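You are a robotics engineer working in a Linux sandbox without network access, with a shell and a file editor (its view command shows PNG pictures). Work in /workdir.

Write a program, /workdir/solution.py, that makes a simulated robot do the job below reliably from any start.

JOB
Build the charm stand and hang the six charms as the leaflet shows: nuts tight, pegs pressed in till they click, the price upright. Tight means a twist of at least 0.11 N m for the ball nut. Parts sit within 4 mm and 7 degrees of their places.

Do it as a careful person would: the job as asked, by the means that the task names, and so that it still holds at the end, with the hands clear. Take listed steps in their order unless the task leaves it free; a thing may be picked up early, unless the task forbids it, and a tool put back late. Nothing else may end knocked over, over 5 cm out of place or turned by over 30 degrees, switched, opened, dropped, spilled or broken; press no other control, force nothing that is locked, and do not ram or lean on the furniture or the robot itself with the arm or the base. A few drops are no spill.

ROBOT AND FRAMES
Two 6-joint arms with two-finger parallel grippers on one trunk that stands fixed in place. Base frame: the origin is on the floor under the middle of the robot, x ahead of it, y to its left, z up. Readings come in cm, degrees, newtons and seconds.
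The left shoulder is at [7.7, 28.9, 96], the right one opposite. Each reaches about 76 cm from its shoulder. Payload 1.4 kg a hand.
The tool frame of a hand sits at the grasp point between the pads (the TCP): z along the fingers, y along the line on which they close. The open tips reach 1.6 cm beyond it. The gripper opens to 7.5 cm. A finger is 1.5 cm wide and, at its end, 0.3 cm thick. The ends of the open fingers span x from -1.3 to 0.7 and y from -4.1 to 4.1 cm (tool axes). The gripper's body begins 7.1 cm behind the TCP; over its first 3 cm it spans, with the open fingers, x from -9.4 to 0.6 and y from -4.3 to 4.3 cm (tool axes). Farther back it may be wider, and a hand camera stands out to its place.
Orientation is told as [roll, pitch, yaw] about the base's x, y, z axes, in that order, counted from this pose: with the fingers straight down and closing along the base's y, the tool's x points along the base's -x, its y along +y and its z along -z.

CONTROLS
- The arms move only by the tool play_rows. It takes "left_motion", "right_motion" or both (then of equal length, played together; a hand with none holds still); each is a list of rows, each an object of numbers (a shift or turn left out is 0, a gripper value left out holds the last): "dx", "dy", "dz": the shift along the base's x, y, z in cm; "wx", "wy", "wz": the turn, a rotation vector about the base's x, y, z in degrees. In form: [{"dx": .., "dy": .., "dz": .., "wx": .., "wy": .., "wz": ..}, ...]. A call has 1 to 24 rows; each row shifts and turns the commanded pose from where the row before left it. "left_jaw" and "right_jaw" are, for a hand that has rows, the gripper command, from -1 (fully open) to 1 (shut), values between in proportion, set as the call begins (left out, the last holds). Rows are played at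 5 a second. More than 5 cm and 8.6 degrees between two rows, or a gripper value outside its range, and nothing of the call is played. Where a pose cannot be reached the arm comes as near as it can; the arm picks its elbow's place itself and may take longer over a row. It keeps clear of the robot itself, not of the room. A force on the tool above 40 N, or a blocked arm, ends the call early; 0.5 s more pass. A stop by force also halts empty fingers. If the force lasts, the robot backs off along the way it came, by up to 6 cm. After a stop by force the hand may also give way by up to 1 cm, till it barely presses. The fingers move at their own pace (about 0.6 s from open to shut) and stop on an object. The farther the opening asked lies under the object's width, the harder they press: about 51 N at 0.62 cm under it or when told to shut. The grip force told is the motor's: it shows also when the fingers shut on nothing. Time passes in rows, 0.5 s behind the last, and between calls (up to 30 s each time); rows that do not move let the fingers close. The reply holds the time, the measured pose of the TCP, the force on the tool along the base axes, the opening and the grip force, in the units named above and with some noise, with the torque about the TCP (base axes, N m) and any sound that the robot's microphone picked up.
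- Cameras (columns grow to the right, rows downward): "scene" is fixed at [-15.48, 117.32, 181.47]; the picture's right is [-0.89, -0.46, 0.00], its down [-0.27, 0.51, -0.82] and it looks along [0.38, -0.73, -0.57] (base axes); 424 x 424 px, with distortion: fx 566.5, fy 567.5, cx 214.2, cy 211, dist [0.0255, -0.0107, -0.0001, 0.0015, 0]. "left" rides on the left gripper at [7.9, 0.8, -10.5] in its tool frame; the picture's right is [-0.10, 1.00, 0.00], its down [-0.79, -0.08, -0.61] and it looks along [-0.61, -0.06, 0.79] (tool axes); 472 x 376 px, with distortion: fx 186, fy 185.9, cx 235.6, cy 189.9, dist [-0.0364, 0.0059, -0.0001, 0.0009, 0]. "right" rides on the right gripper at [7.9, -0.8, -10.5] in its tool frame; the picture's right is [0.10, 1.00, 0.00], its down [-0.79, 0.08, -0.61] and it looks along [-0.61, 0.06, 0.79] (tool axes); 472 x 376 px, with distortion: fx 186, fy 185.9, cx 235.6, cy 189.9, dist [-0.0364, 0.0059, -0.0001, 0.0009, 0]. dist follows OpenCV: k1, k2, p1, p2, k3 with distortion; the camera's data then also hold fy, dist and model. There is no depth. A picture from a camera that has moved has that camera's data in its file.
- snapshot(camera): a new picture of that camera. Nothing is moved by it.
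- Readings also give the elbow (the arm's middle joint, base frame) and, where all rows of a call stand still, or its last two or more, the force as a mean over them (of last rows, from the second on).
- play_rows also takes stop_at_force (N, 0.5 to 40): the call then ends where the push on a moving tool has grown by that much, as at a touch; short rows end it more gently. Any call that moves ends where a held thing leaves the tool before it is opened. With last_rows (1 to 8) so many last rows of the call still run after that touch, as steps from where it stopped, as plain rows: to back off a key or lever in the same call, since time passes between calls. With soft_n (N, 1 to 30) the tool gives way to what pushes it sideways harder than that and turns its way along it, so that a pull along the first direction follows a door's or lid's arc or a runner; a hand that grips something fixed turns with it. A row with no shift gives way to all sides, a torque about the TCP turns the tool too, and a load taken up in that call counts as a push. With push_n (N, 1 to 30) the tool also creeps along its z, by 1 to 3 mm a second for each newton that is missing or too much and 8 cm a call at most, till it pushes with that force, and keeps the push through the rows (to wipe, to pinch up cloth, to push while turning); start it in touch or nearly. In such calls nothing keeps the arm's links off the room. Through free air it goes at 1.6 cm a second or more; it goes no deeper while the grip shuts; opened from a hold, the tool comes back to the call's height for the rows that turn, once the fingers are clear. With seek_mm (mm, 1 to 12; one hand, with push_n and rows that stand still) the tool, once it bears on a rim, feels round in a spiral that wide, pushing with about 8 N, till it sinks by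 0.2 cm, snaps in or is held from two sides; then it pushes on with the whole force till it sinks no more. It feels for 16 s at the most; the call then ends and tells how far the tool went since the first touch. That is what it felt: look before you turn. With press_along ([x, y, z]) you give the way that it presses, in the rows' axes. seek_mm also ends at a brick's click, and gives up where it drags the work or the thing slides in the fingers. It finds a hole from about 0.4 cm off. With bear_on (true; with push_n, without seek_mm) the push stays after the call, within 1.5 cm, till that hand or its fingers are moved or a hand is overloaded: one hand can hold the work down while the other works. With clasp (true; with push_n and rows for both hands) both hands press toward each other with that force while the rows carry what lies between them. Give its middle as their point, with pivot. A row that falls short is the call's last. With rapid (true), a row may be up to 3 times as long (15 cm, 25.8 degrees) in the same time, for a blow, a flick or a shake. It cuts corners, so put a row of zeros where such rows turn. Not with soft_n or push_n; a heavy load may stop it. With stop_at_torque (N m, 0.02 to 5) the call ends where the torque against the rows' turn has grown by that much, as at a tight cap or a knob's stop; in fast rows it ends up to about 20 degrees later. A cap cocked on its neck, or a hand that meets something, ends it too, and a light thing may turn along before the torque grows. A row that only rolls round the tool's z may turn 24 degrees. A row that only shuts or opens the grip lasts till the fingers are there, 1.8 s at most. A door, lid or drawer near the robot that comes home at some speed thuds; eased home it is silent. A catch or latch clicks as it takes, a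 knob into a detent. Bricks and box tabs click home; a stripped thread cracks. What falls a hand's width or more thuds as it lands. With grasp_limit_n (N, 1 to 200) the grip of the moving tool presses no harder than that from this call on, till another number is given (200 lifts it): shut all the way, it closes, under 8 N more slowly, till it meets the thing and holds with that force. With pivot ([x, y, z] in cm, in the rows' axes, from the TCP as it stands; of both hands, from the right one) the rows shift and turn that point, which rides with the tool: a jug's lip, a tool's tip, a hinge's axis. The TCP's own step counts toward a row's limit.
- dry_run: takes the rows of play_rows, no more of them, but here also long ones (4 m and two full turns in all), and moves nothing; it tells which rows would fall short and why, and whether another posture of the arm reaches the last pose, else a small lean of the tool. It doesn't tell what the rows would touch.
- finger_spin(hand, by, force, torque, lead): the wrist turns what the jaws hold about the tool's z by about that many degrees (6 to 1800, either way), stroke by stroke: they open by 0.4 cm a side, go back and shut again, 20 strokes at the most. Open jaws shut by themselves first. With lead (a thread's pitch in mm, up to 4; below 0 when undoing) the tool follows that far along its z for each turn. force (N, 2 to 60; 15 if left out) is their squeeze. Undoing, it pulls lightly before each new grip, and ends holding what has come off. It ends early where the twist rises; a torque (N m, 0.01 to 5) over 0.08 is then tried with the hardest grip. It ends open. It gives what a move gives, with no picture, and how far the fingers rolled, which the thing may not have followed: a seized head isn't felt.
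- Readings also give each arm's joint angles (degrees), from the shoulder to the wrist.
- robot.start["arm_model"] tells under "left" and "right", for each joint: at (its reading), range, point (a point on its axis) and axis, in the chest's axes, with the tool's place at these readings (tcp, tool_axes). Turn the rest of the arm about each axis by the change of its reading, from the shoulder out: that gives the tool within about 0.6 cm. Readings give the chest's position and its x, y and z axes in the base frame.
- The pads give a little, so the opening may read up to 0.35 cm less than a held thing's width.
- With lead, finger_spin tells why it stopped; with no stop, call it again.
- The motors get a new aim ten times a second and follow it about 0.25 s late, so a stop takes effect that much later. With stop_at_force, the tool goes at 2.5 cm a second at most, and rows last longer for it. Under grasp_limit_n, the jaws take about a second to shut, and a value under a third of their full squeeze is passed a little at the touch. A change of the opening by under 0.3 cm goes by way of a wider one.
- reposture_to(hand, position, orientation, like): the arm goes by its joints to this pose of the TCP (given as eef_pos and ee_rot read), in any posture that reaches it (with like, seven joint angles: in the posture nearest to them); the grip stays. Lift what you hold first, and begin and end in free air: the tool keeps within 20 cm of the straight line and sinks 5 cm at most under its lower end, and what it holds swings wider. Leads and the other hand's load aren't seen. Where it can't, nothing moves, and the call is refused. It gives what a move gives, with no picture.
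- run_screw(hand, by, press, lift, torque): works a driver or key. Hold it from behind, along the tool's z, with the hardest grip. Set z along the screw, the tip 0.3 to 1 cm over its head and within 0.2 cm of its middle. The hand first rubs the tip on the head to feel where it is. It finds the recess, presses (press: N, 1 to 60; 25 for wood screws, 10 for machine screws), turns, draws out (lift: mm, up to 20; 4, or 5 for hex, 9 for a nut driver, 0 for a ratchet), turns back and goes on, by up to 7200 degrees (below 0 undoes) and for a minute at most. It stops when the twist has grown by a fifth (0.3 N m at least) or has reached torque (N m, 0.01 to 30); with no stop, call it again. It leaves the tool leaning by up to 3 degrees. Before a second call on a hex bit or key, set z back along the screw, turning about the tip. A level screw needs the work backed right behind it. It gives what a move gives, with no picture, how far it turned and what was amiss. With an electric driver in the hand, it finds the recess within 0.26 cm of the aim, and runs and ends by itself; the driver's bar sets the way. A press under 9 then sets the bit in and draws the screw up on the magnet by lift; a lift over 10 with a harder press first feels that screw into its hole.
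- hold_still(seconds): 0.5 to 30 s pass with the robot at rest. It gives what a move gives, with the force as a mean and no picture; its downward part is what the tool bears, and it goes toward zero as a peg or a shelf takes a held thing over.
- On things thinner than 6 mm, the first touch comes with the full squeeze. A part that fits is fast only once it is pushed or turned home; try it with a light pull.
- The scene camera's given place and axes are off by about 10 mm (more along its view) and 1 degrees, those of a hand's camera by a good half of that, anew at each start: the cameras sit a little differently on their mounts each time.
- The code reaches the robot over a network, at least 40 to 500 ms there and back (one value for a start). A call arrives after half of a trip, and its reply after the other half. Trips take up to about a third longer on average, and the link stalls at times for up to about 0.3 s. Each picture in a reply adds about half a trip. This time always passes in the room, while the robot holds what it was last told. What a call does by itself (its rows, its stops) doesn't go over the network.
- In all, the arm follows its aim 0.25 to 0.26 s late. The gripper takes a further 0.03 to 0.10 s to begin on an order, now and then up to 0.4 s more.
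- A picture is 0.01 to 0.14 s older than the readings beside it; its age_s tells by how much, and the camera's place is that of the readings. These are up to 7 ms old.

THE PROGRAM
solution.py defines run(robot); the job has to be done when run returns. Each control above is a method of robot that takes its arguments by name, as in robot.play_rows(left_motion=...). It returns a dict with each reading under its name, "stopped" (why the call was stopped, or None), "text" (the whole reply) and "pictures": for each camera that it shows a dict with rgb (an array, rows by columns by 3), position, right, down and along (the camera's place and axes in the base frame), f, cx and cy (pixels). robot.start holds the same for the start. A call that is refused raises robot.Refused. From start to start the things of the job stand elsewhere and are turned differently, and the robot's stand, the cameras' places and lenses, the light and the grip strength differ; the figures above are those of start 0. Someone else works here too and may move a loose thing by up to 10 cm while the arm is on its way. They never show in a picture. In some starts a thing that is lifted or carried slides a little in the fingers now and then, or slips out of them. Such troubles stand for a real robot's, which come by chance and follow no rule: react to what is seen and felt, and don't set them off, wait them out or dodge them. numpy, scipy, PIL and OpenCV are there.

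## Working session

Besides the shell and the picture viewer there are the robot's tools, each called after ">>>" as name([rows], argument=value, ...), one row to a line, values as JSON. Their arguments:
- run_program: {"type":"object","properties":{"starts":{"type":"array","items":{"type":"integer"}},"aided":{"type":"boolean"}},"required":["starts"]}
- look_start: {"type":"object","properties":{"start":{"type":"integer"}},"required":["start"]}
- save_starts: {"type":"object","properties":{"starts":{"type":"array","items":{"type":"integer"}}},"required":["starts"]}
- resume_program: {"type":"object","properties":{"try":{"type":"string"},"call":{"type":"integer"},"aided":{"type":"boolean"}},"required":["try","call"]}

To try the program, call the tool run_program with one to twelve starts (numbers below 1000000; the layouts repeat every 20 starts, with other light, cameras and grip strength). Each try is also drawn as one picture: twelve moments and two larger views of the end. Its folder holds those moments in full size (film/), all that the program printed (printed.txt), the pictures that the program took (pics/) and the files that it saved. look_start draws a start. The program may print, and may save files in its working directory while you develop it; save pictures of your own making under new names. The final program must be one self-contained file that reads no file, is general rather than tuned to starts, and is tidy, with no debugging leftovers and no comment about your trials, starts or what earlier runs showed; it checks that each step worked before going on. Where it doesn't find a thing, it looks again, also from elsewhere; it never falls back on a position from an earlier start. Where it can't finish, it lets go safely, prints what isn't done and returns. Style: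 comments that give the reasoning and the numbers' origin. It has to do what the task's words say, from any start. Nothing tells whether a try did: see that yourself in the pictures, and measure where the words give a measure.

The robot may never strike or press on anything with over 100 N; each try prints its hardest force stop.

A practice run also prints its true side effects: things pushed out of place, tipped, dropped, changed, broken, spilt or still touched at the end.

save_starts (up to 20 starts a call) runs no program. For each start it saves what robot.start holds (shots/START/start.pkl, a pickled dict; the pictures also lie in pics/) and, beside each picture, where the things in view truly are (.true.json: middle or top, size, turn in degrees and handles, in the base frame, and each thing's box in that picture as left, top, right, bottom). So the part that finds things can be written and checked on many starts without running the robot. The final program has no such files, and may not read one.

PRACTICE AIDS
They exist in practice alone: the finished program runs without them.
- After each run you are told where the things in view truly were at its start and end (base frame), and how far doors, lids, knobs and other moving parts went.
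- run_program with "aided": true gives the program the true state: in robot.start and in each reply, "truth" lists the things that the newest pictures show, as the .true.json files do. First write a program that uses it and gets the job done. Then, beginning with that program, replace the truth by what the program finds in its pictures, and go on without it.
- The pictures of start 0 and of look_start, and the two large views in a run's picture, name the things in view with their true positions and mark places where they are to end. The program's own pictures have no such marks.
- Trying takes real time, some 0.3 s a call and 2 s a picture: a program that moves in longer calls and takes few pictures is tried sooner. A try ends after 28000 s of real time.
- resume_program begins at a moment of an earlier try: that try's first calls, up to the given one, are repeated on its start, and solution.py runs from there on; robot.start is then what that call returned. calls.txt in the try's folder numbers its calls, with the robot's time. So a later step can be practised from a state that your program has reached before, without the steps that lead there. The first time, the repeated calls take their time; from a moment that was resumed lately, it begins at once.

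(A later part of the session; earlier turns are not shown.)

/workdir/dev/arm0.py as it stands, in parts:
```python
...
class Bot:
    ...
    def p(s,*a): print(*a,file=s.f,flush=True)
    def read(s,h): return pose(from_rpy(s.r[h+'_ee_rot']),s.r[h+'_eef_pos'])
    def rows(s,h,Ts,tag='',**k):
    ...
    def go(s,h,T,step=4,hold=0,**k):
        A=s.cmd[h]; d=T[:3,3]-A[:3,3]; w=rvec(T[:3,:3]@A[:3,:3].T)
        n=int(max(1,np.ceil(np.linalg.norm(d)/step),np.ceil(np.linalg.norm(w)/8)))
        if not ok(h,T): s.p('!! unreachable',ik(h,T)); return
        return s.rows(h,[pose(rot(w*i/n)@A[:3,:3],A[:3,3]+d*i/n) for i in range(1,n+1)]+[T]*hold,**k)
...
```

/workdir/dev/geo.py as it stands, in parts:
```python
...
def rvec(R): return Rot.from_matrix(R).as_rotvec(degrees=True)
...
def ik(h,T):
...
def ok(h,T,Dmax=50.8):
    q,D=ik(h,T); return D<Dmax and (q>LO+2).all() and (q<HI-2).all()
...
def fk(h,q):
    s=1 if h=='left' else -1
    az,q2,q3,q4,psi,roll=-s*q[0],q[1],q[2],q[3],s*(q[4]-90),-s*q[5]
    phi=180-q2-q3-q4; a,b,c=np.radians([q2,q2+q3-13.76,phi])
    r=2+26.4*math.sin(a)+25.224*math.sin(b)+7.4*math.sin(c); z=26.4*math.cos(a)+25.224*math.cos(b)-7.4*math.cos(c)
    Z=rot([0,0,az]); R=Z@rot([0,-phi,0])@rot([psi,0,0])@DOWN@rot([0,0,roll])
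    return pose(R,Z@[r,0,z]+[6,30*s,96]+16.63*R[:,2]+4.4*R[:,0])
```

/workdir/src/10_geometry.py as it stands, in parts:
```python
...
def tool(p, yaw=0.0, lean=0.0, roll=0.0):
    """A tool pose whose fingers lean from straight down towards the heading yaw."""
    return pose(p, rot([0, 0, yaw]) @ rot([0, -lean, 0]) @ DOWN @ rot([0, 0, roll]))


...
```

```bash
cd /workdir; grep -v '^GO q' runs/010_start14/log.txt | cut -c1-420; grep 'REP\|press' runs/010_start7/log.txt | cut -c1-200
```

```text
GO  left [ 25.  40. 104.] t 2.6 None eq [ 0.75 -0.63  1.26 -1.27  2.    3.63] e [-0.08  0.02 -0.34] F [0.4, -0.3, -0.4] w 7.5
{'stopped': None, 'text': 'every row is in reach', 'every row is in reach': '', 'truth': [{'name': 'stand plinth', 'centre': [55.5, -4.7, 74.9], 'size': [32.4, 10.0, 1.8], 'yaw': -89.0, 'tilt': 0, 'foot_top_z': [74.0, 75.8]}, {'name': 'stand post', 'centre': [55.6, 26.2, 83.5], 'size': [1.8, 1.8, 17.4], 'yaw': -91.0, 'tilt': 0, 'foot_top_z': [74.7, 92.2]}, {'name': 'stand post', 'centre': [55.4, 19.2, 83.5], 'size': 
GO  right [ 40. -20. 100.] t 5.0 None eq [-0.23  0.87 -0.79  2.27 -1.21  0.8 ] e [-0.42  0.11 -0.58] F [1.5, 1.6, 1.2] w 0.0
GO  right [ 55.5 -12.7  92. ] t 7.1 None eq [-0.53 -1.29  1.46  0.99 -0.93  0.67] e [-0.75 -0.52 -0.19] F [-1.8, -0.8, 0.0] w 0.0
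REP a [-0.09  0.26  0.73 -0.53 -0.19 -0.16]
REP a [ 0.1   0.27  0.02  0.06 -0.01 -0.07]
REP a [ 0.22  0.18  0.35 -0.2   0.06 -0.04]
REP a [ 0.1   0.58 -0.32  0.16  0.14 -0.03]
REP a [-0.11  0.31 -0.08  0.22 -0.36 -0.35]
REP a [ 0.11  0.5  -0.12  0.09  0.05  0.07]
REP b [ 0.11  0.57 -0.02 -0.22  0.16 -0.04]
REP b [-0.04  0.52 -0.12  0.06 -0.01  0.  ]
REP b [-0.03  0.35  0.34 -0.34 -0.16 -0.1 ]
REP b [ 0.04  0.27  0.44 -0.36 -0.13 -0.13]
REP b [ 0.02  0.34  0.38 -0.44 -0.02 -0.2 ]
REP b [-0.01  0.35  0.25 -0.1  -0.02 -0.01]
REP c [-0.12 -0.12  0.41 -0.3   0.08 -0.24]
REP c [ 0.    0.21  0.31 -0.04 -0.   -0.19]
REP c [-0.17 -0.04  0.25 -0.05 -0.25  0.02]
REP c [-0.07  0.06  0.8  -0.71  0.04 -0.26]
REP c [-0.16  0.03  0.42 -0.25 -0.29 -0.15]
REP c [-0.24  0.14  0.58 -0.46 -0.25 -0.38]
REP d [-0.06  0.49  0.2  -0.19  0.13 -0.44]
REP d [-0.01  0.55 -0.03 -0.17 -0.11 -0.14]
REP d [ 0.04  0.03  0.58 -0.49  0.15 -0.08]
REP d [ 0.09  0.54  0.64 -0.27  0.23 -0.19]
REP d [-0.14  0.11  0.26 -0.55  0.08 -0.27]
REP d [-0.13  0.31  0.58 -0.13  0.12  0.21]
GO  right [ 54.5 -12.7  82. ] t 61.9 None eq [ 0.4  -1.09  1.01  0.61  0.7  -0.63] e [-0.59 -0.14  0.24] F [-2.2, -0.4, 0.4] w 0.0
GO press right [ 54.5 -12.7  78. ] t 64.6 None eq [ 0.19 -1.34 -0.34  0.33  0.58 -0.6 ] e [0.45 0.16 1.3 ] F [1.6, 0.3, 0.8] w 0.0
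GO press right [ 54.5 -12.7  77. ] t 66.1 None eq [ 0.15 -1.15 -0.49  0.38  0.52 -0.6 ] e [0.5  0.16 1.2 ] F [0.5, 0.8, 1.4] w 0.0
GO press right [ 54.5 -12.7  76. ] t 67.6 None eq [ 0.17 -1.53 -0.49 -0.43  0.52 -0.59] e [0.89 0.35 1.72] F [-0.3, -0.5, 2.0] w 0.0
GO press right [ 54.5 -12.7  75. ] t 69.1 None eq [ 0.18 -2.41 -0.36 -1.55  0.51 -0.55] e [1.45 0.61 2.7 ] F [-0.9, -0.3, 3.7] w 0.0
GO press right [ 54.5 -12.7  74. ] t 70.6 None eq [ 0.17 -2.89 -0.2  -3.87  0.52 -0.6 ] e [2.25 0.94 3.64] F [-1.8, -0.4, 6.3] w 0.0
GO press right [ 54.5 -12.7  73. ] t 72.1 None eq [ 0.21 -3.47 -0.42 -4.97  0.54 -0.57] e [2.91 1.27 4.59] F [-1.3, -1.4, 6.2] w 0.0
GO press right [ 54.5 -12.7  72. ] t 73.6 None eq [ 0.18 -3.94 -0.57 -6.5   0.53 -0.57] e [3.64 1.56 5.54] F [-2.2, -0.4, 7.7] w 0.0
GO press right [ 54.5 -12.7  71. ] t 75.1 None eq [ 0.21 -4.14 -1.27 -7.53  0.62 -0.5 ] e [4.45 1.92 6.44] F [-1.9, -0.2, 9.6] w 0.0
GO press right [ 54.5 -12.7  73. ] t 77.0 None eq [ 0.14 -1.41 -1.89 -8.72  0.56 -0.6 ] e [4.23 1.77 4.61] F [0.6, 0.4, 6.4] w 0.0
GO press right [ 54.5 -12.7  75. ] t 78.9 None eq [ 0.11 -0.32 -1.62 -6.12  0.6  -0.52] e [2.98 1.18 2.73] F [2.3, 0.6, 3.4] w 0.0
GO press right [ 54.5 -12.7  77. ] t 80.8 None eq [ 0.13  0.71 -1.01 -3.67  0.6  -0.54] e [1.56 0.58 0.83] F [2.2, 0.2, 1.1] w 0.0
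GO press right [ 54.5 -12.7  80. ] t 83.1 None eq [ 0.1   1.8   0.   -1.53  0.51 -0.56] e [ 0.03 -0.09 -1.18] F [2.0, 0.4, 0.0] w 0.0
RAW stop4 86.1 stopped in row 11 (right hand): the force on the tool changed by as much as was asked; the commanded pose now lies on the row's line, as far along as the tool got [55.9, -12.16, 77.86] [1.1, -48.9, -0.8] [-0.1, -0.4, 0.4] [-0.01, -0.03, 0.02] ["stopped in row 11 (right hand): the force on the tool changed by as much as was asked; the commanded pose now lies on the row's line, as far along as the tool g
{'stopped': None, 'text': 'every row is in reach', 'every row is in reach': '', 'truth': [{'name': 'stand plinth', 'centre': [55.6, -4.7, 74.9], 'size': [32.4, 10.0, 1.8], 'yaw': -88.0, 'tilt': 0, 'foot_top_z': [74.0, 75.8]}, {'name': 'stand post', 'centre': [55.6, 26.2, 83.5], 'size': [1.8, 1.8, 17.4], 'yaw': -91.0, 'tilt': 0, 'foot_top_z': [74.7, 92.2]}, {'name': 'stand post', 'centre': [55.4, 19.2, 83.5], 'size': 
RAW still 87.6 None [55.9, -12.16, 77.86] [1.1, -48.9, -0.7] [-0.2, -0.1, -0.4] [0.02, -0.03, 0.0] []
RAW up1 89.1 None [55.62, -12.32, 77.95] [0.5, -48.0, -0.3] [-0.2, 0.3, -0.3] [-0.02, -0.06, -0.01] []
RAW up1 90.6 None [55.13, -12.49, 78.22] [-0.3, -46.7, 0.3] [0.9, -0.3, -0.8] [0.06, -0.02, -0.03] []
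RAW dn1 92.2 None [55.12, -12.48, 78.17] [-0.3, -46.7, 0.3] [-0.1, 0.3, 0.3] [0.04, 0.01, 0.0] []
RAW push8 94.8 None [56.54, -11.93, 77.7] [2.4, -50.7, -1.8] [-1.6, -0.7, 3.5] [0.0, -0.01, 0.04] []
RAW still 96.2 None [56.57, -11.92, 77.7] [2.5, -50.8, -1.9] [-1.9, -0.8, 3.4] [-0.01, 0.06, 0.03] []
RAW push20 98.8 None [60.01, -10.59, 77.18] [10.2, -59.7, -8.8] [-2.9, -1.3, 10.4] [-0.01, -0.01, -0.01] []
RAW still 100.2 None [60.03, -10.6, 77.17] [10.2, -59.7, -8.8] [-3.9, -0.5, 10.5] [0.03, -0.01, 0.01] []
RAW seek 117.1 None [59.74, -10.67, 77.06] [12.0, -60.3, -11.0] [4.7, 2.2, 6.6] [-0.03, 0.61, -0.18] ['the right tool went since the first touch: [-0.3, -0.05, -0.2]']
RAW still 118.3 None [59.73, -10.67, 77.06] [12.1, -60.3, -11.0] [5.8, 2.3, 6.9] [-0.03, 0.52, -0.21] []
RAW bear 121.1 None [59.71, -10.67, 76.87] [12.1, -60.2, -11.0] [-3.0, -0.6, 17.6] [-0.02, 1.96, -0.23] []
clock: 122.8
left_eef_pos: [25.03, 40.11, 103.99]
left_ee_rot: [0.4, -20.3, 0.3]
left_contact_force: [0.0, -0.4, -0.5]
left_mean force: [0.04, -0.07, -0.07]
left_moment: [-0.01, 0.02, 0.03]
left_gripper_width: 7.5
left_finger_force: 0.2
left_joint angles: [-29.9, -18.6, 0.0, 106.0, 74.6, 80.5, -28.0]
left_elbow: [0.39, 26.8, 120.99]
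right_eef_pos: [59.71, -10.67, 76.88]
right_ee_rot: [12.1, -60.2, -11.0]
right_contact_force: [-2.9, -0.6, 16.4]
right_mean force: [-2.88, -0.49, 17.54]
right_still pressing with: 15
right_moment: [-0.01, 1.77, -0.17]
right_gripper_width: 0.0
right_finger_force: 42.2
right_joint angles: [23.7, 52.3, 0.0, 102.4, -34.0, 108.1, 17.3]
right_elbow: [27.02, -20.81, 112.09]
chest position: [-0.03, -0.0, 96.02]
chest axes: [[1.0, 0.0, 0.0003], [0.0, 1.0, -0.0001], [-0.0003, 0.0001, 1.0]]
RAW drag 125.5 None [57.53, -10.97, 77.4] [15.1, -61.4, -13.7] [5.7, -0.5, 10.4] [0.02, 1.11, 0.04] []
RAW up 128.1 None [51.98, -12.92, 77.87] [0.6, -48.5, -1.2] [1.6, 0.6, -1.2] [0.04, -0.08, 0.0] []
clock: 129.2
left_eef_pos: [25.03, 40.11, 103.99]
left_ee_rot: [0.4, -20.3, 0.3]
left_contact_force: [0.5, -0.2, 0.4]
left_moment: [0.01, 0.0, 0.01]
left_gripper_width: 7.5
left_finger_force: 0.1
left_joint angles: [-29.9, -18.6, 0.0, 106.0, 74.6, 80.5, -28.0]
left_elbow: [0.39, 26.8, 120.99]
right_eef_pos: [55.66, -12.13, 86.43]
right_ee_rot: [2.1, -48.9, -2.2]
right_contact_force: [0.6, 0.0, 0.5]
right_moment: [0.0, 0.05, -0.01]
right_gripper_width: 0.0
right_finger_force: 42.0
right_joint angles: [23.8, 33.0, 0.0, 100.2, 0.3, 107.3, 17.5]
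right_elbow: [21.01, -23.42, 118.12]
chest position: [-0.01, -0.0, 96.02]
chest axes: [[1.0, 0.0, 0.0001], [0.0, 1.0, 0.0], [-0.0001, 0.0, 1.0]]
REP a [0.12 0.24 0.32 0.01 0.2  0.24]
REP a [ 0.17  0.38 -0.09  0.24  0.24  0.26]
REP a [-0.03  0.22  0.31  0.03  0.07  0.29]
REP a [ 0.22  0.36  0.08 -0.09  0.3   0.18]
REP a [ 0.14  0.4  -0.39  0.36  0.18  0.41]
REP a [ 0.21 -0.15  0.93 -0.49  0.22  0.24]
REP b [ 0.13  0.14  0.33 -0.15  0.53  0.2 ]
REP b [-0.06  0.23  0.11 -0.09  0.03  0.21]
REP b [-0.06  0.25  0.32 -0.24  0.14  0.17]
REP b [ 0.1   0.09  0.44 -0.26  0.36  0.17]
REP b [-0.04  0.26  0.    0.14  0.05  0.26]
REP b [0.12 0.22 0.02 0.15 0.38 0.15]
REP c [-0.14 -0.06  0.44 -0.23 -0.13 -0.02]
REP c [-0.1   0.23 -0.27  0.42 -0.37 -0.29]
REP c [-0.08  0.14  0.06 -0.18 -0.33 -0.38]
REP c [ 0.01  0.11 -0.01  0.37  0.04 -0.1 ]
REP c [-0.09  0.1   0.3  -0.3  -0.25 -0.31]
REP c [-0.14 -0.02  0.46 -0.04 -0.13 -0.15]
REP d [-0.03  0.33  0.78  0.17  0.18 -0.16]
REP d [ 0.12  0.43  0.21  0.04 -0.11  0.1 ]
REP d [ 0.14  0.   -0.05  0.01 -0.01  0.16]
REP d [ 0.02  0.5   0.15  0.24 -0.22 -0.  ]
REP d [-0.17  0.01  0.11 -0.04 -0.15 -0.08]
REP d [-0.09  0.29  0.43  0.1  -0.03  0.14]
GO press right [ 58.4 -11.   78. ] t 64.0 None eq [ 0.15 -1.35 -0.54  1.08  0.18 -0.48] e [0.29 0.19 1.35] F [0.3, -0.3, 0.5] w 0.0
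GO press right [ 58.4 -11.   77. ] t 65.5 None eq [ 0.13 -1.3  -0.72  1.1   0.2  -0.52] e [0.4  0.21 1.4 ] F [-0.2, 1.9, 0.4] w 0.0
GO press right [ 58.4 -11.   76. ] t 66.9 None eq [ 0.16 -1.34 -0.49  0.91  0.22 -0.5 ] e [0.36 0.22 1.34] F [0.3, 0.8, 0.8] w 0.0
GO press right [ 58.4 -11.   75. ] t 68.4 None eq [ 0.14 -1.41 -0.43  0.48  0.17 -0.5 ] e [0.52 0.28 1.47] F [0.4, -0.8, 1.3] w 0.0
GO press right [ 58.4 -11.   74. ] t 69.9 None eq [ 0.14 -2.06 -0.41 -0.83  0.27 -0.46] e [1.16 0.54 2.39] F [-1.6, -1.1, 3.1] w 0.0
GO press right [ 58.4 -11.   73. ] t 71.4 None eq [ 0.11 -2.69 -0.14 -2.59  0.18 -0.49] e [1.79 0.81 3.28] F [-2.2, -1.2, 5.2] w 0.0
GO press right [ 58.4 -11.   72. ] t 72.9 None eq [ 0.12 -3.15 -0.36 -3.9   0.19 -0.46] e [2.5  1.13 4.21] F [-2.8, -0.7, 6.2] w 0.0
GO press right [ 58.4 -11.   71. ] t 74.3 None eq [ 0.14 -3.89 -0.83 -3.58  0.22 -0.4 ] e [2.96 1.34 5.14] F [-3.3, -1.6, 9.1] w 0.0
GO press right [ 58.4 -11.   73. ] t 76.2 None eq [ 0.07 -0.89 -1.46 -5.98  0.15 -0.39] e [2.98 1.3  3.21] F [2.0, 0.5, 5.5] w 0.0
GO press right [ 58.4 -11.   75. ] t 78.1 None eq [ 0.09  0.45 -1.53 -3.78  0.21 -0.32] e [1.91 0.84 1.38] F [1.6, 0.5, 1.1] w 0.0
GO press right [ 58.4 -11.   77. ] t 80.0 None eq [ 0.08  1.49 -0.98 -1.64  0.21 -0.34] e [ 0.62  0.26 -0.45] F [2.2, 1.4, -0.9] w 0.0
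GO press right [ 58.4 -11.   80. ] t 82.3 None eq [-0.01  1.71 -0.06 -1.09  0.08 -0.42] e [-0.06 -0.09 -1.32] F [1.9, 1.1, -0.2] w 0.0
```

```bash
cd /workdir
cat > solution.py <<'EOF'
import sys; sys.path.insert(0,'/workdir/dev')
from arm0 import *
def run(robot):
    b=Bot(robot); rng=np.random.default_rng(int(abs(robot.start['left_eef_pos'][1])*100)); H=('left','right'); out=[]
    b.go('left',tool([35,30,104],0,30)); b.go('right',tool([35,-30,104],0,30))
    for k in range(22):
        base={}
        for h,s in zip(H,(1,-1)):
            while 1:
                T=tool([rng.uniform(30,66),s*rng.uniform(18,36),rng.uniform(100,106)],rng.uniform(-30,30)+s*5,rng.uniform(5,85),rng.choice([0,0,60,-60]))
                if ok(h,T,49.5): base[h]=ik(h,T)[0]; break
        for i in range(4):
            Q={h:base[h]+(rng.choice([-1,1],6)*np.array([1,2.2,2.2,2,1.5,1.5])*(i%2*2-1) if i else 0) for h in H}
            q0={h:ik(h,b.cmd[h])[0] for h in H}; n=int(max(2,max(np.abs(Q[h]-q0[h]).max() for h in H)/3.2+1)); rows={}
            for h in H:
                A=b.cmd[h]; rows[h+'_motion']=[]
                for j in list(range(1,n+1))+[n]*2:
                    T=fk(h,q0[h]+(Q[h]-q0[h])*j/n); d=T[:3,3]-A[:3,3]; w=rvec(T[:3,:3]@A[:3,:3].T); A=T
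                    rows[h+'_motion'].append(dict(dx=d[0],dy=d[1],dz=d[2],wx=w[0],wy=w[1],wz=w[2]))
            before={h:ik(h,b.read(h))[0] for h in H}
            try:
                for a in range(0,n+2,24): b.r=robot.play_rows(**{k_:v[a:a+24] for k_,v in rows.items()})
            except robot.Refused as e: b.p(e); break
            if b.r['stopped']: b.p(b.r['stopped'])
            for h in H: b.cmd[h]=fk(h,Q[h]); out.append((h,i,before[h],Q[h],ik(h,b.read(h))[0],b.r[h+'_contact_force']))
    pickle.dump(out,open('fr.pkl','wb'))
EOF
```

```text
(no output)
```

>>> run_program(starts=[0,3,15], aided=true)

```text
start 0: the program ran to its end; ended at 243 s after 103 calls; force stops 0; side effects: none; picture: runs/011_start0/film.png
truly, at the start (base frame, cm): stand plinth middle [65.1, -6.6, 74.9], turned -89.0 degrees; stand post middle [66.0, 23.4, 83.5], turned -89.0 degrees; stand post middle [66.1, 16.4, 83.5], turned -89.0 degrees; peg rail middle [41.6, 6.8, 75.2], turned -91.0 degrees; star charm middle [58.1, -34.5, 77.8], turned -95.0 degrees; flower charm middle [49.7, -28.1, 77.9], turned -95.0 degrees; cloud charm middle [67.1, -35.3, 77.5], turned -95.0 degrees; butterfly charm middle [58.6, -29.0, 77.8], turned -95.0 degrees; tree charm middle [49.2, -33.7, 77.8], turned -95.0 degrees; house charm middle [67.6, -29.8, 77.8], turned -95.0 degrees; header sign middle [57.6, 19.7, 77.9], turned -89.0 degrees; price board middle [49.6, 19.5, 77.7], turned -89.0 degrees; ball nut middle [39.8, 27.7, 75.2], turned 30.0 degrees; ball nut middle [54.6, 29.6, 75.2], turned 90.0 degrees; charm peg middle [49.6, 3.5, 75.8], turned -97.0 degrees; charm peg middle [49.1, -0.5, 75.8], turned -97.0 degrees
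truly, at the end (base frame, cm): stand plinth middle [65.1, -6.6, 74.9], turned -89.0 degrees; stand post middle [66.0, 23.4, 83.5], turned -89.0 degrees; stand post middle [66.1, 16.4, 83.5], turned -89.0 degrees; peg rail middle [41.6, 6.8, 75.2], turned -91.0 degrees; star charm middle [58.1, -34.5, 77.8], turned -95.0 degrees; flower charm middle [49.7, -28.1, 77.9], turned -95.0 degrees; cloud charm middle [67.1, -35.3, 77.5], turned -95.0 degrees; butterfly charm middle [58.6, -29.0, 77.8], turned -95.0 degrees; tree charm middle [49.2, -33.7, 77.8], turned -95.0 degrees; house charm middle [67.6, -29.8, 77.8], turned -95.0 degrees; header sign middle [57.6, 19.7, 77.9], turned -89.0 degrees; price board middle [49.6, 19.5, 77.7], turned -89.0 degrees; ball nut middle [39.8, 27.7, 75.2], turned 30.0 degrees; ball nut middle [54.6, 29.6, 75.2], turned 90.0 degrees; charm peg middle [49.6, 3.5, 75.8], turned -97.0 degrees; charm peg middle [49.1, -0.5, 75.8], turned -97.0 degrees

start 3: the program ran to its end; ended at 228 s after 100 calls; force stops 0; side effects: none; picture: runs/011_start3/film.png
truly, at the start (base frame, cm): stand plinth middle [63.4, 1.4, 74.9], turned -81.0 degrees; stand post middle [66.6, 33.5, 83.5], turned -83.0 degrees; stand post middle [67.4, 26.5, 83.5], turned -83.0 degrees; peg rail middle [40.7, -12.8, 75.2], turned -90.0 degrees; star charm middle [58.3, -32.2, 77.8], turned -67.0 degrees; flower charm middle [47.8, -30.7, 77.9], turned -67.0 degrees; cloud charm middle [66.5, -28.7, 77.5], turned -67.0 degrees; butterfly charm middle [56.1, -27.1, 77.8], turned -67.0 degrees; tree charm middle [50.0, -35.8, 77.8], turned -67.0 degrees; house charm middle [64.3, -23.5, 77.8], turned -67.0 degrees; header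 sign middle [58.5, 29.0, 77.9], turned -83.0 degrees; price board middle [50.6, 28.0, 77.7], turned -83.0 degrees; ball nut middle [47.9, 16.5, 75.2], turned -100.0 degrees; ball nut middle [41.5, 27.2, 75.2], turned -30.0 degrees; charm peg middle [47.6, 4.8, 75.8], turned -88.0 degrees; charm peg middle [47.7, 0.7, 75.8], turned -88.0 degrees
truly, at the end (base frame, cm): stand plinth middle [63.4, 1.4, 74.9], turned -81.0 degrees; stand post middle [66.6, 33.5, 83.5], turned -83.0 degrees; stand post middle [67.4, 26.5, 83.5], turned -83.0 degrees; peg rail middle [40.7, -12.8, 75.2], turned -90.0 degrees; star charm middle [58.3, -32.2, 77.8], turned -67.0 degrees; flower charm middle [47.8, -30.7, 77.9], turned -67.0 degrees; cloud charm middle [66.5, -28.7, 77.5], turned -67.0 degrees; butterfly charm middle [56.1, -27.1, 77.8], turned -67.0 degrees; tree charm middle [50.0, -35.8, 77.8], turned -67.0 degrees; house charm middle [64.3, -23.5, 77.8], turned -67.0 degrees; header sign middle [58.5, 29.0, 77.9], turned -83.0 degrees; price board middle [50.6, 28.0, 77.7], turned -83.0 degrees; ball nut middle [47.9, 16.5, 75.2], turned -100.0 degrees; ball nut middle [41.5, 27.2, 75.2], turned -30.0 degrees; charm peg middle [47.6, 4.8, 75.8], turned -88.0 degrees; charm peg middle [47.7, 0.7, 75.8], turned -88.0 degrees

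start 15: the program ran to its end; ended at 220 s after 99 calls; force stops 0; side effects: none; picture: runs/011_start15/film.png
truly, at the start (base frame, cm): stand plinth middle [66.0, -15.3, 74.9], turned -86.0 degrees; stand post middle [68.0, 14.8, 83.5], turned -84.0 degrees; stand post middle [68.7, 7.9, 83.5], turned -84.0 degrees; peg rail middle [38.2, -6.2, 75.2], turned -86.0 degrees; star charm middle [52.2, -46.8, 77.8], turned -77.0 degrees; flower charm middle [42.2, -43.3, 77.9], turned -77.0 degrees; cloud charm middle [61.0, -44.8, 77.5], turned -77.0 degrees; butterfly charm middle [51.0, -41.3, 77.8], turned -77.0 degrees; tree charm middle [43.4, -48.7, 77.8], turned -77.0 degrees; house charm middle [59.8, -39.4, 77.8], turned -77.0 degrees; header sign middle [59.9, 10.5, 77.9], turned -84.0 degrees; price board middle [51.9, 9.7, 77.7], turned -84.0 degrees; ball nut middle [46.3, -1.2, 75.2], turned 146.0 degrees; ball nut middle [44.0, 17.6, 75.2], turned -100.0 degrees; charm peg middle [54.8, -9.0, 75.8], turned -98.0 degrees; charm peg middle [54.2, -13.0, 75.8], turned -98.0 degrees
truly, at the end (base frame, cm): stand plinth middle [66.0, -15.3, 74.9], turned -86.0 degrees; stand post middle [68.0, 14.8, 83.5], turned -84.0 degrees; stand post middle [68.7, 7.9, 83.5], turned -84.0 degrees; peg rail middle [38.2, -6.2, 75.2], turned -86.0 degrees; star charm middle [52.2, -46.8, 77.8], turned -77.0 degrees; flower charm middle [42.2, -43.3, 77.9], turned -77.0 degrees; cloud charm middle [61.0, -44.8, 77.5], turned -77.0 degrees; butterfly charm middle [51.0, -41.3, 77.8], turned -77.0 degrees; tree charm middle [43.4, -48.7, 77.8], turned -77.0 degrees; house charm middle [59.8, -39.4, 77.8], turned -77.0 degrees; header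 sign middle [59.9, 10.5, 77.9], turned -84.0 degrees; price board middle [51.9, 9.7, 77.7], turned -84.0 degrees; ball nut middle [46.3, -1.2, 75.2], turned 146.0 degrees; ball nut middle [44.0, 17.6, 75.2], turned -100.0 degrees; charm peg middle [54.8, -9.0, 75.8], turned -98.0 degrees; charm peg middle [54.2, -13.0, 75.8], turned -98.0 degrees
```

```bash
cd /workdir; ls; ls src dev runs; cat solution.py
```

```text
dev
pics
runs
shots
solution.py
src
start0
v
dev:
__pycache__
arm0.py
bundle.pkl
bundle.py
geo.py
k0.py
meas.py
mont.py
off.py
t1.py

runs:
002_start1
003_start0
004_start14
005_start14
006_start1
006_start13
006_start14
006_start17
007_start0
007_start3
008_start0
008_start11
008_start12
008_start15
008_start2
008_start4
008_start5
008_start9
009_start0
009_start14
010_start14
010_start7
011_start0
011_start15
011_start3

src:
10_geometry.py
20_shapes.py
30_parts.py
40_vision.py
45_finding.py
import sys; sys.path.insert(0,'/workdir/dev')
from arm0 import *
def run(robot):
    b=Bot(robot); rng=np.random.default_rng(int(abs(robot.start['left_eef_pos'][1])*100)); H=('left','right'); out=[]
    b.go('left',tool([35,30,104],0,30)); b.go('right',tool([35,-30,104],0,30))
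    for k in range(22):
        base={}
        for h,s in zip(H,(1,-1)):
            while 1:
                T=tool([rng.uniform(30,66),s*rng.uniform(18,36),rng.uniform(100,106)],rng.uniform(-30,30)+s*5,rng.uniform(5,85),rng.choice([0,0,60,-60]))
                if ok(h,T,49.5): base[h]=ik(h,T)[0]; break
        for i in range(4):
            Q={h:base[h]+(rng.choice([-1,1],6)*np.array([1,2.2,2.2,2,1.5,1.5])*(i%2*2-1) if i else 0) for h in H}
            q0={h:ik(h,b.cmd[h])[0] for h in H}; n=int(max(2,max(np.abs(Q[h]-q0[h]).max() for h in H)/3.2+1)); rows={}
            for h in H:
                A=b.cmd[h]; rows[h+'_motion']=[]
                for j in list(range(1,n+1))+[n]*2:
                    T=fk(h,q0[h]+(Q[h]-q0[h])*j/n); d=T[:3,3]-A[:3,3]; w=rvec(T[:3,:3]@A[:3,:3].T); A=T
                    rows[h+'_motion'].append(dict(dx=d[0],dy=d[1],dz=d[2],wx=w[0],wy=w[1],wz=w[2]))
            before={h:ik(h,b.read(h))[0] for h in H}
            try:
                for a in range(0,n+2,24): b.r=robot.play_rows(**{k_:v[a:a+24] for k_,v in rows.items()})
            except robot.Refused as e: b.p(e); break
            if b.r['stopped']: b.p(b.r['stopped'])
            for h in H: b.cmd[h]=fk(h,Q[h]); out.append((h,i,before[h],Q[h],ik(h,b.read(h))[0],b.r[h+'_contact_force']))
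    pickle.dump(out,open('fr.pkl','wb'))
```

```bash
cd /workdir; cat src/10_geometry.py src/20_shapes.py
```

```text
import itertools
import math

import cv2
import numpy as np
from scipy.optimize import linear_sum_assignment
from scipy.spatial import ConvexHull
from scipy.spatial.transform import Rotation

cv2.setNumThreads(1)

# ---------------------------------------------------------------- geometry
# Lengths are cm and angles degrees. A pose is a 4 x 4 matrix.

X, Y, Z = np.eye(3)
DOWN = np.diag([-1.0, 1.0, -1.0])  # the tool's axes at roll = pitch = yaw = 0
HANDS = ("left", "right")
SIDE = {"left": 1, "right": -1}
OTHER = {"left": "right", "right": "left"}
TABLE = 74.0  # height of the table top, triangulated with the hand cameras


def norm(v):
    return float(np.linalg.norm(v))


def unit(v):
    v = np.asarray(v, float)
    return v / np.maximum(np.linalg.norm(v, axis=-1, keepdims=True), 1e-12)


def rot(v):
    """The turn that a rotation vector stands for."""
    return cv2.Rodrigues(np.radians(np.asarray(v, float)))[0]


def rotvec(R):
    return Rotation.from_matrix(R[:3, :3]).as_rotvec(degrees=True)


def pose(p=(0, 0, 0), R=None):
    T = np.eye(4)
    T[:3, 3] = p
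    if R is not None:
        T[:3, :3] = R
    return T


def inv(T):
    return pose(-T[:3, :3].T @ T[:3, 3], T[:3, :3].T)


def apply(T, P):
    return np.asarray(P, float) @ T[:3, :3].T + T[:3, 3]


def shifted(T, d):
    return pose(T[:3, 3] + d, T[:3, :3])


def turned(T, w, about):
    """T turned by the rotation vector w round a point."""
    R = rot(w)
    return pose(R @ (T[:3, 3] - about) + about, R @ T[:3, :3])


def between(A, B, s):
    """The pose at the share s of the straight way from A to B."""
    w = rotvec(B[:3, :3] @ A[:3, :3].T)
    return pose(A[:3, 3] + s * (B[:3, 3] - A[:3, 3]), rot(s * w) @ A[:3, :3])


def gap(A, B):
    """Distance and angle between two poses."""
    return norm(A[:3, 3] - B[:3, 3]), norm(rotvec(A[:3, :3] @ B[:3, :3].T))


def heading(T):
    return math.degrees(math.atan2(T[1, 0] - T[0, 1], T[0, 0] + T[1, 1]))


def wrap(angle, period=360.0):
    return (angle + period / 2) % period - period / 2


def flat(x, y, yaw, z=TABLE):
    return pose([x, y, z], rot([0, 0, yaw]))


def tool(p, yaw=0.0, lean=0.0, roll=0.0):
    """A tool pose whose fingers lean from straight down towards the heading yaw."""
    return pose(p, rot([0, 0, yaw]) @ rot([0, -lean, 0]) @ DOWN @ rot([0, 0, roll]))


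# ---------------------------------------------------------------- kinematics
# Link lengths and ranges are those of robot.start["arm_model"]. Its third joint
# is a dummy and is left out, so a posture has six angles.

UPPER, FORE, BEND = 26.4, 25.224, 13.76  # the elbow is straight at a reading of BEND
WRIST, HAND, CRANK = 7.4, 16.63, 4.4     # the TCP lies CRANK beside the roll axis
JOINT_MIN = np.array([-148.0, -88, 2, -88, 2, -118])
JOINT_MAX = np.array([173.0, 118, 175, 88, 178, 118])


def arm_base(hand):
    return np.array([6.0, 30.0 * SIDE[hand], 96.0])


def posture(hand, T):
    """Joint angles for a tool pose, and the span from shoulder to wrist."""
    s = SIDE[hand]
    x, z = T[:3, 0], T[:3, 2]
    w = T[:3, 3] - HAND * z - CRANK * x - arm_base(hand)
    az = math.atan2(w[1], w[0])
    ca, sa = math.cos(az), math.sin(az)
    lean = math.atan2(z[0] * ca + z[1] * sa, -z[2])
    side = math.asin(max(-1.0, min(1.0, z[1] * ca - z[0] * sa)))
    r = math.hypot(w[0], w[1]) - 2.0 - WRIST * math.sin(lean)
    h = w[2] + WRIST * math.cos(lean)
    span = math.hypot(r, h)
    elbow = math.acos(max(-1.0, min(1.0, (span ** 2 - UPPER ** 2 - FORE ** 2) / (2 * UPPER * FORE))))
    shoulder = math.atan2(r, h) - math.atan2(FORE * math.sin(elbow), UPPER + FORE * math.cos(elbow))
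    axis5 = (math.cos(lean) * ca, math.cos(lean) * sa, math.sin(lean))
    roll = math.atan2(T[:3, 1] @ axis5, -(x @ axis5))
    az, shoulder, elbow, lean, side, roll = map(math.degrees, (az, shoulder, elbow, lean, side, roll))
    elbow += BEND
    return np.array([-s * az, shoulder, elbow, 180 - lean - shoulder - elbow, 90 + s * side, -s * roll]), span


def chain(hand, q):
    """The tool's pose at a posture, and a point and the direction of each joint's axis."""
    s = SIDE[hand]
    lean = 180 - q[1] - q[2] - q[3]
    a, b = math.radians(q[1]), math.radians(q[1] + q[2] - BEND)
    swing = rot([0, 0, -s * q[0]])
    out, across = swing[:, 0], swing[:, 1]
    leaned = swing @ rot([0, -lean, 0])
    R = leaned @ rot([s * (q[4] - 90), 0, 0]) @ DOWN @ rot([0, 0, -s * q[5]])
    shoulder = arm_base(hand) + 2.0 * out
    elbow = shoulder + UPPER * (math.sin(a) * out + math.cos(a) * Z)
    wrist = elbow + FORE * (math.sin(b) * out + math.cos(b) * Z)
    cross = wrist - WRIST * leaned[:, 2]
    T = pose(cross + HAND * R[:, 2] + CRANK * R[:, 0], R)
    points = np.array([arm_base(hand), shoulder, elbow, wrist, cross, cross])
    return T, points, np.array([-s * Z, across, across, across, s * leaned[:, 0], -s * R[:, 2]])


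def jacobian(hand, q):
    """Shift (cm) and turn (degrees) of the tool, in base axes, per degree of each joint."""
    T, points, axes = chain(hand, q)
    return np.vstack([np.radians(np.cross(axes, T[:3, 3] - points)).T, axes.T])
# ---------------------------------------------------------------- shapes

OUTLINE, CREASE, HOLE = 0, 1, 2  # kinds of edge


class Shape:
    """A part as its edges, for the pictures, and as convex solids, for hiding and collisions."""

    def __init__(self):
        self.sharp = np.zeros((0, 16))  # point, tangent, two face normals, length, material, hole?, crease?
        self.lathes = []
        self.solids = []
        self.skin = np.zeros((0, 3))    # points all over the surface

    def line(self, P, D, n1, n2, length, material, hole=False, crease=True):
        columns = [np.broadcast_to(v, P.shape) for v in (P, D, n1, n2)]
        extra = np.broadcast_to([length, material, hole, crease], (len(P), 4))
        self.sharp = np.vstack([self.sharp, np.hstack(columns + [extra])])

    def straight(self, a, b, n1, n2, material, hole=False, crease=True):
        n = int(np.clip(norm(b - a) / 0.12, 2, 70))
        s = (np.arange(n)[:, None] + 1.0) / (n + 1)
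        self.line(a + s * (b - a), unit(b - a), n1, n2, norm(b - a) / n, material, hole, crease)

    def solid(self, corners, opaque=True, spacing=0.7):
        corners = np.asarray(corners, float)
        hull = ConvexHull(corners)
        middle = (corners.min(0) + corners.max(0)) / 2
        radius = np.linalg.norm(corners - middle, axis=1).max()
        self.solids.append((np.unique(hull.equations.round(4), axis=0), middle, radius, opaque))
        points = [corners]
        for a, b, c in corners[hull.simplices]:
            n = math.ceil(max(norm(a - b), norm(b - c), norm(c - a)) / spacing)
            i, j = np.nonzero(np.add.outer(np.arange(n + 1), np.arange(n + 1)) <= n)
            points.append(a + np.outer(i / n, b - a) + np.outer(j / n, c - a))
        points = np.vstack(points)
        first = np.unique(np.round(points / spacing), axis=0, return_index=True)[1]
        self.skin = np.vstack([self.skin, points[np.union1d(first, hull.vertices)]])
        return self

    def prism(self, outline, x0, x1, material, opaque=True):
        """An outline of (y, z) points, anticlockwise, drawn out along x."""
        pts = np.array([[0.0, y, z] for y, z in outline])
        normals = unit(np.cross(np.roll(pts, -1, 0) - pts, X))
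        for a, b, n, before in zip(pts, np.roll(pts, -1, 0), normals, np.roll(normals, 1, 0)):
            self.straight(a + x0 * X, b + x0 * X, n, -X, material)
            self.straight(a + x1 * X, b + x1 * X, n, X, material)
            if np.cross(before, n)[0] > 0:
                self.straight(a + x0 * X, a + x1 * X, before, n, material, crease=before @ n < 0.5)
        return self.solid(np.vstack([pts + x0 * X, pts + x1 * X]), opaque)

    def box(self, lo, hi, material):
        corners = [(lo[1], lo[2]), (hi[1], lo[2]), (hi[1], hi[2]), (lo[1], hi[2])]
        return self.prism(corners, lo[0], hi[0], material)

    def slot(self, middle, dx, dy, material):
        """A rectangular opening in a top face."""
        m, a, b = np.asarray(middle, float), X * dx / 2, Y * dy / 2
        for out, along in ((a, b), (-a, b), (b, a), (-b, a)):
            self.straight(m + out - along, m + out + along, Z, unit(out), material, hole=True)
        return self

    def bore(self, middle, normal, radius, material):
        """A round opening in a face."""
        out, along = circle(normal, 20)
        self.line(np.asarray(middle) + radius * out, along, normal, out, math.pi * radius / 10, material, hole=True)
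        return self

    def lathe(self, origin, axis, profile, material, ends=(True, True)):
        """A convex turned piece; the profile is (height, radius) points along the axis.

        An end that is False joins another piece and has no rim of its own."""
        origin, profile = np.asarray(origin, float), np.asarray(profile, float)
        out, along = circle(axis, 28)
        steps = np.diff(profile, axis=0)
        slopes = np.vstack([[-1, 0], unit(steps[:, ::-1] * [-1, 1]), [1, 0]])
        rims = [ends[0]] + [True] * (len(profile) - 2) + [ends[1]]
        for (h, r), a, b, rim in zip(profile, slopes, slopes[1:], rims):
            if rim:
                self.line(origin + h * axis + r * out, along, a[0] * axis + a[1] * out, b[0] * axis + b[1] * out,
                          math.pi * r / 14, material, crease=False)
        rows = []
        for start, step, slope in zip(profile, steps, slopes[1:]):
            n = max(1, round(norm(step) / 0.12))
            rows += [[*(start + step * (i + 0.5) / n), *slope, norm(step) / n] for i in range(n)]
        self.lathes.append((origin, axis, np.array(rows), material))
        return self.solid(np.vstack([origin + h * axis + r * circle(axis, 8)[0] for h, r in profile]))

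    def edges(self, eye):
        """Rows of point, tangent, outward direction, length, material and kind, as seen from eye."""
        S = self.sharp
        view = unit(eye - S[:, :3])
        a, b = (S[:, 6:9] * view).sum(1), (S[:, 9:12] * view).sum(1)
        hole = S[:, 14] > 0
        outline = ~hole & (a * b < 0)
        crease = ~hole & (np.minimum(a, b) > 0.15) & (S[:, 15] > 0)
        keep = outline | crease | (hole & (a > 0.15))
        out = np.where(outline[:, None], S[:, 6:9] * np.abs(b)[:, None] + S[:, 9:12] * np.abs(a)[:, None],
                       S[:, 9:12] - S[:, 6:9] * crease[:, None])
        kind = np.where(hole, HOLE, np.where(outline, OUTLINE, CREASE))
        found = [np.column_stack([S[:, :6], unit(out), S[:, 12:14], kind])[keep]]
        for origin, axis, rows, material in self.lathes:
            height = (eye - origin) @ axis
            u = eye - origin - height * axis
            h, r, nh, nr, length = rows.T
            cos = (nr * r - nh * (height - h)) / np.maximum(nr * norm(u), 1e-9)
            seen = np.abs(cos) < 0.98
            u = unit(u)
            v = np.cross(axis, u)
            h, r, nh, nr, length, cos = (c[seen, None] for c in (h, r, nh, nr, length, cos))
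            for sign in (1, -1):
                radial = cos * u + sign * np.sqrt(1 - cos ** 2) * v
                found.append(np.hstack([origin + h * axis + r * radial, nr * axis - nh * radial,
                                        nh * axis + nr * radial, length, 0 * h + material, 0 * h + OUTLINE]))
        return np.vstack(found)


def circle(axis, n):
    """n directions round an axis, and the tangents there."""
    u = unit(np.cross(axis, Y if abs(axis[1]) < 0.9 else X))
    v = np.cross(axis, u)
    t = np.arange(n)[:, None] * 2 * math.pi / n
    return np.cos(t) * u + np.sin(t) * v, np.cos(t) * v - np.sin(t) * u


def cuboid(lo, hi):
    return np.array(list(itertools.product(*zip(lo, hi))), float)


def blocked(eye, P, planes, grow):
    """Which of the sight lines from eye to the points P pass through a convex solid."""
    way = P - eye
    slope = way @ planes[:, :3].T
    depth = planes[:, :3] @ eye + planes[:, 3] - grow
    t = -depth / np.where(np.abs(slope) < 1e-9, 1e-9, slope)
    enter = np.where(slope <= -1e-9, t, 0.0).max(1)
    leave = np.where(slope > -1e-9, t, np.inf).min(1)
    return np.maximum(enter, 0) < np.minimum(leave, 1 - 0.1 / np.linalg.norm(way, axis=1))
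```

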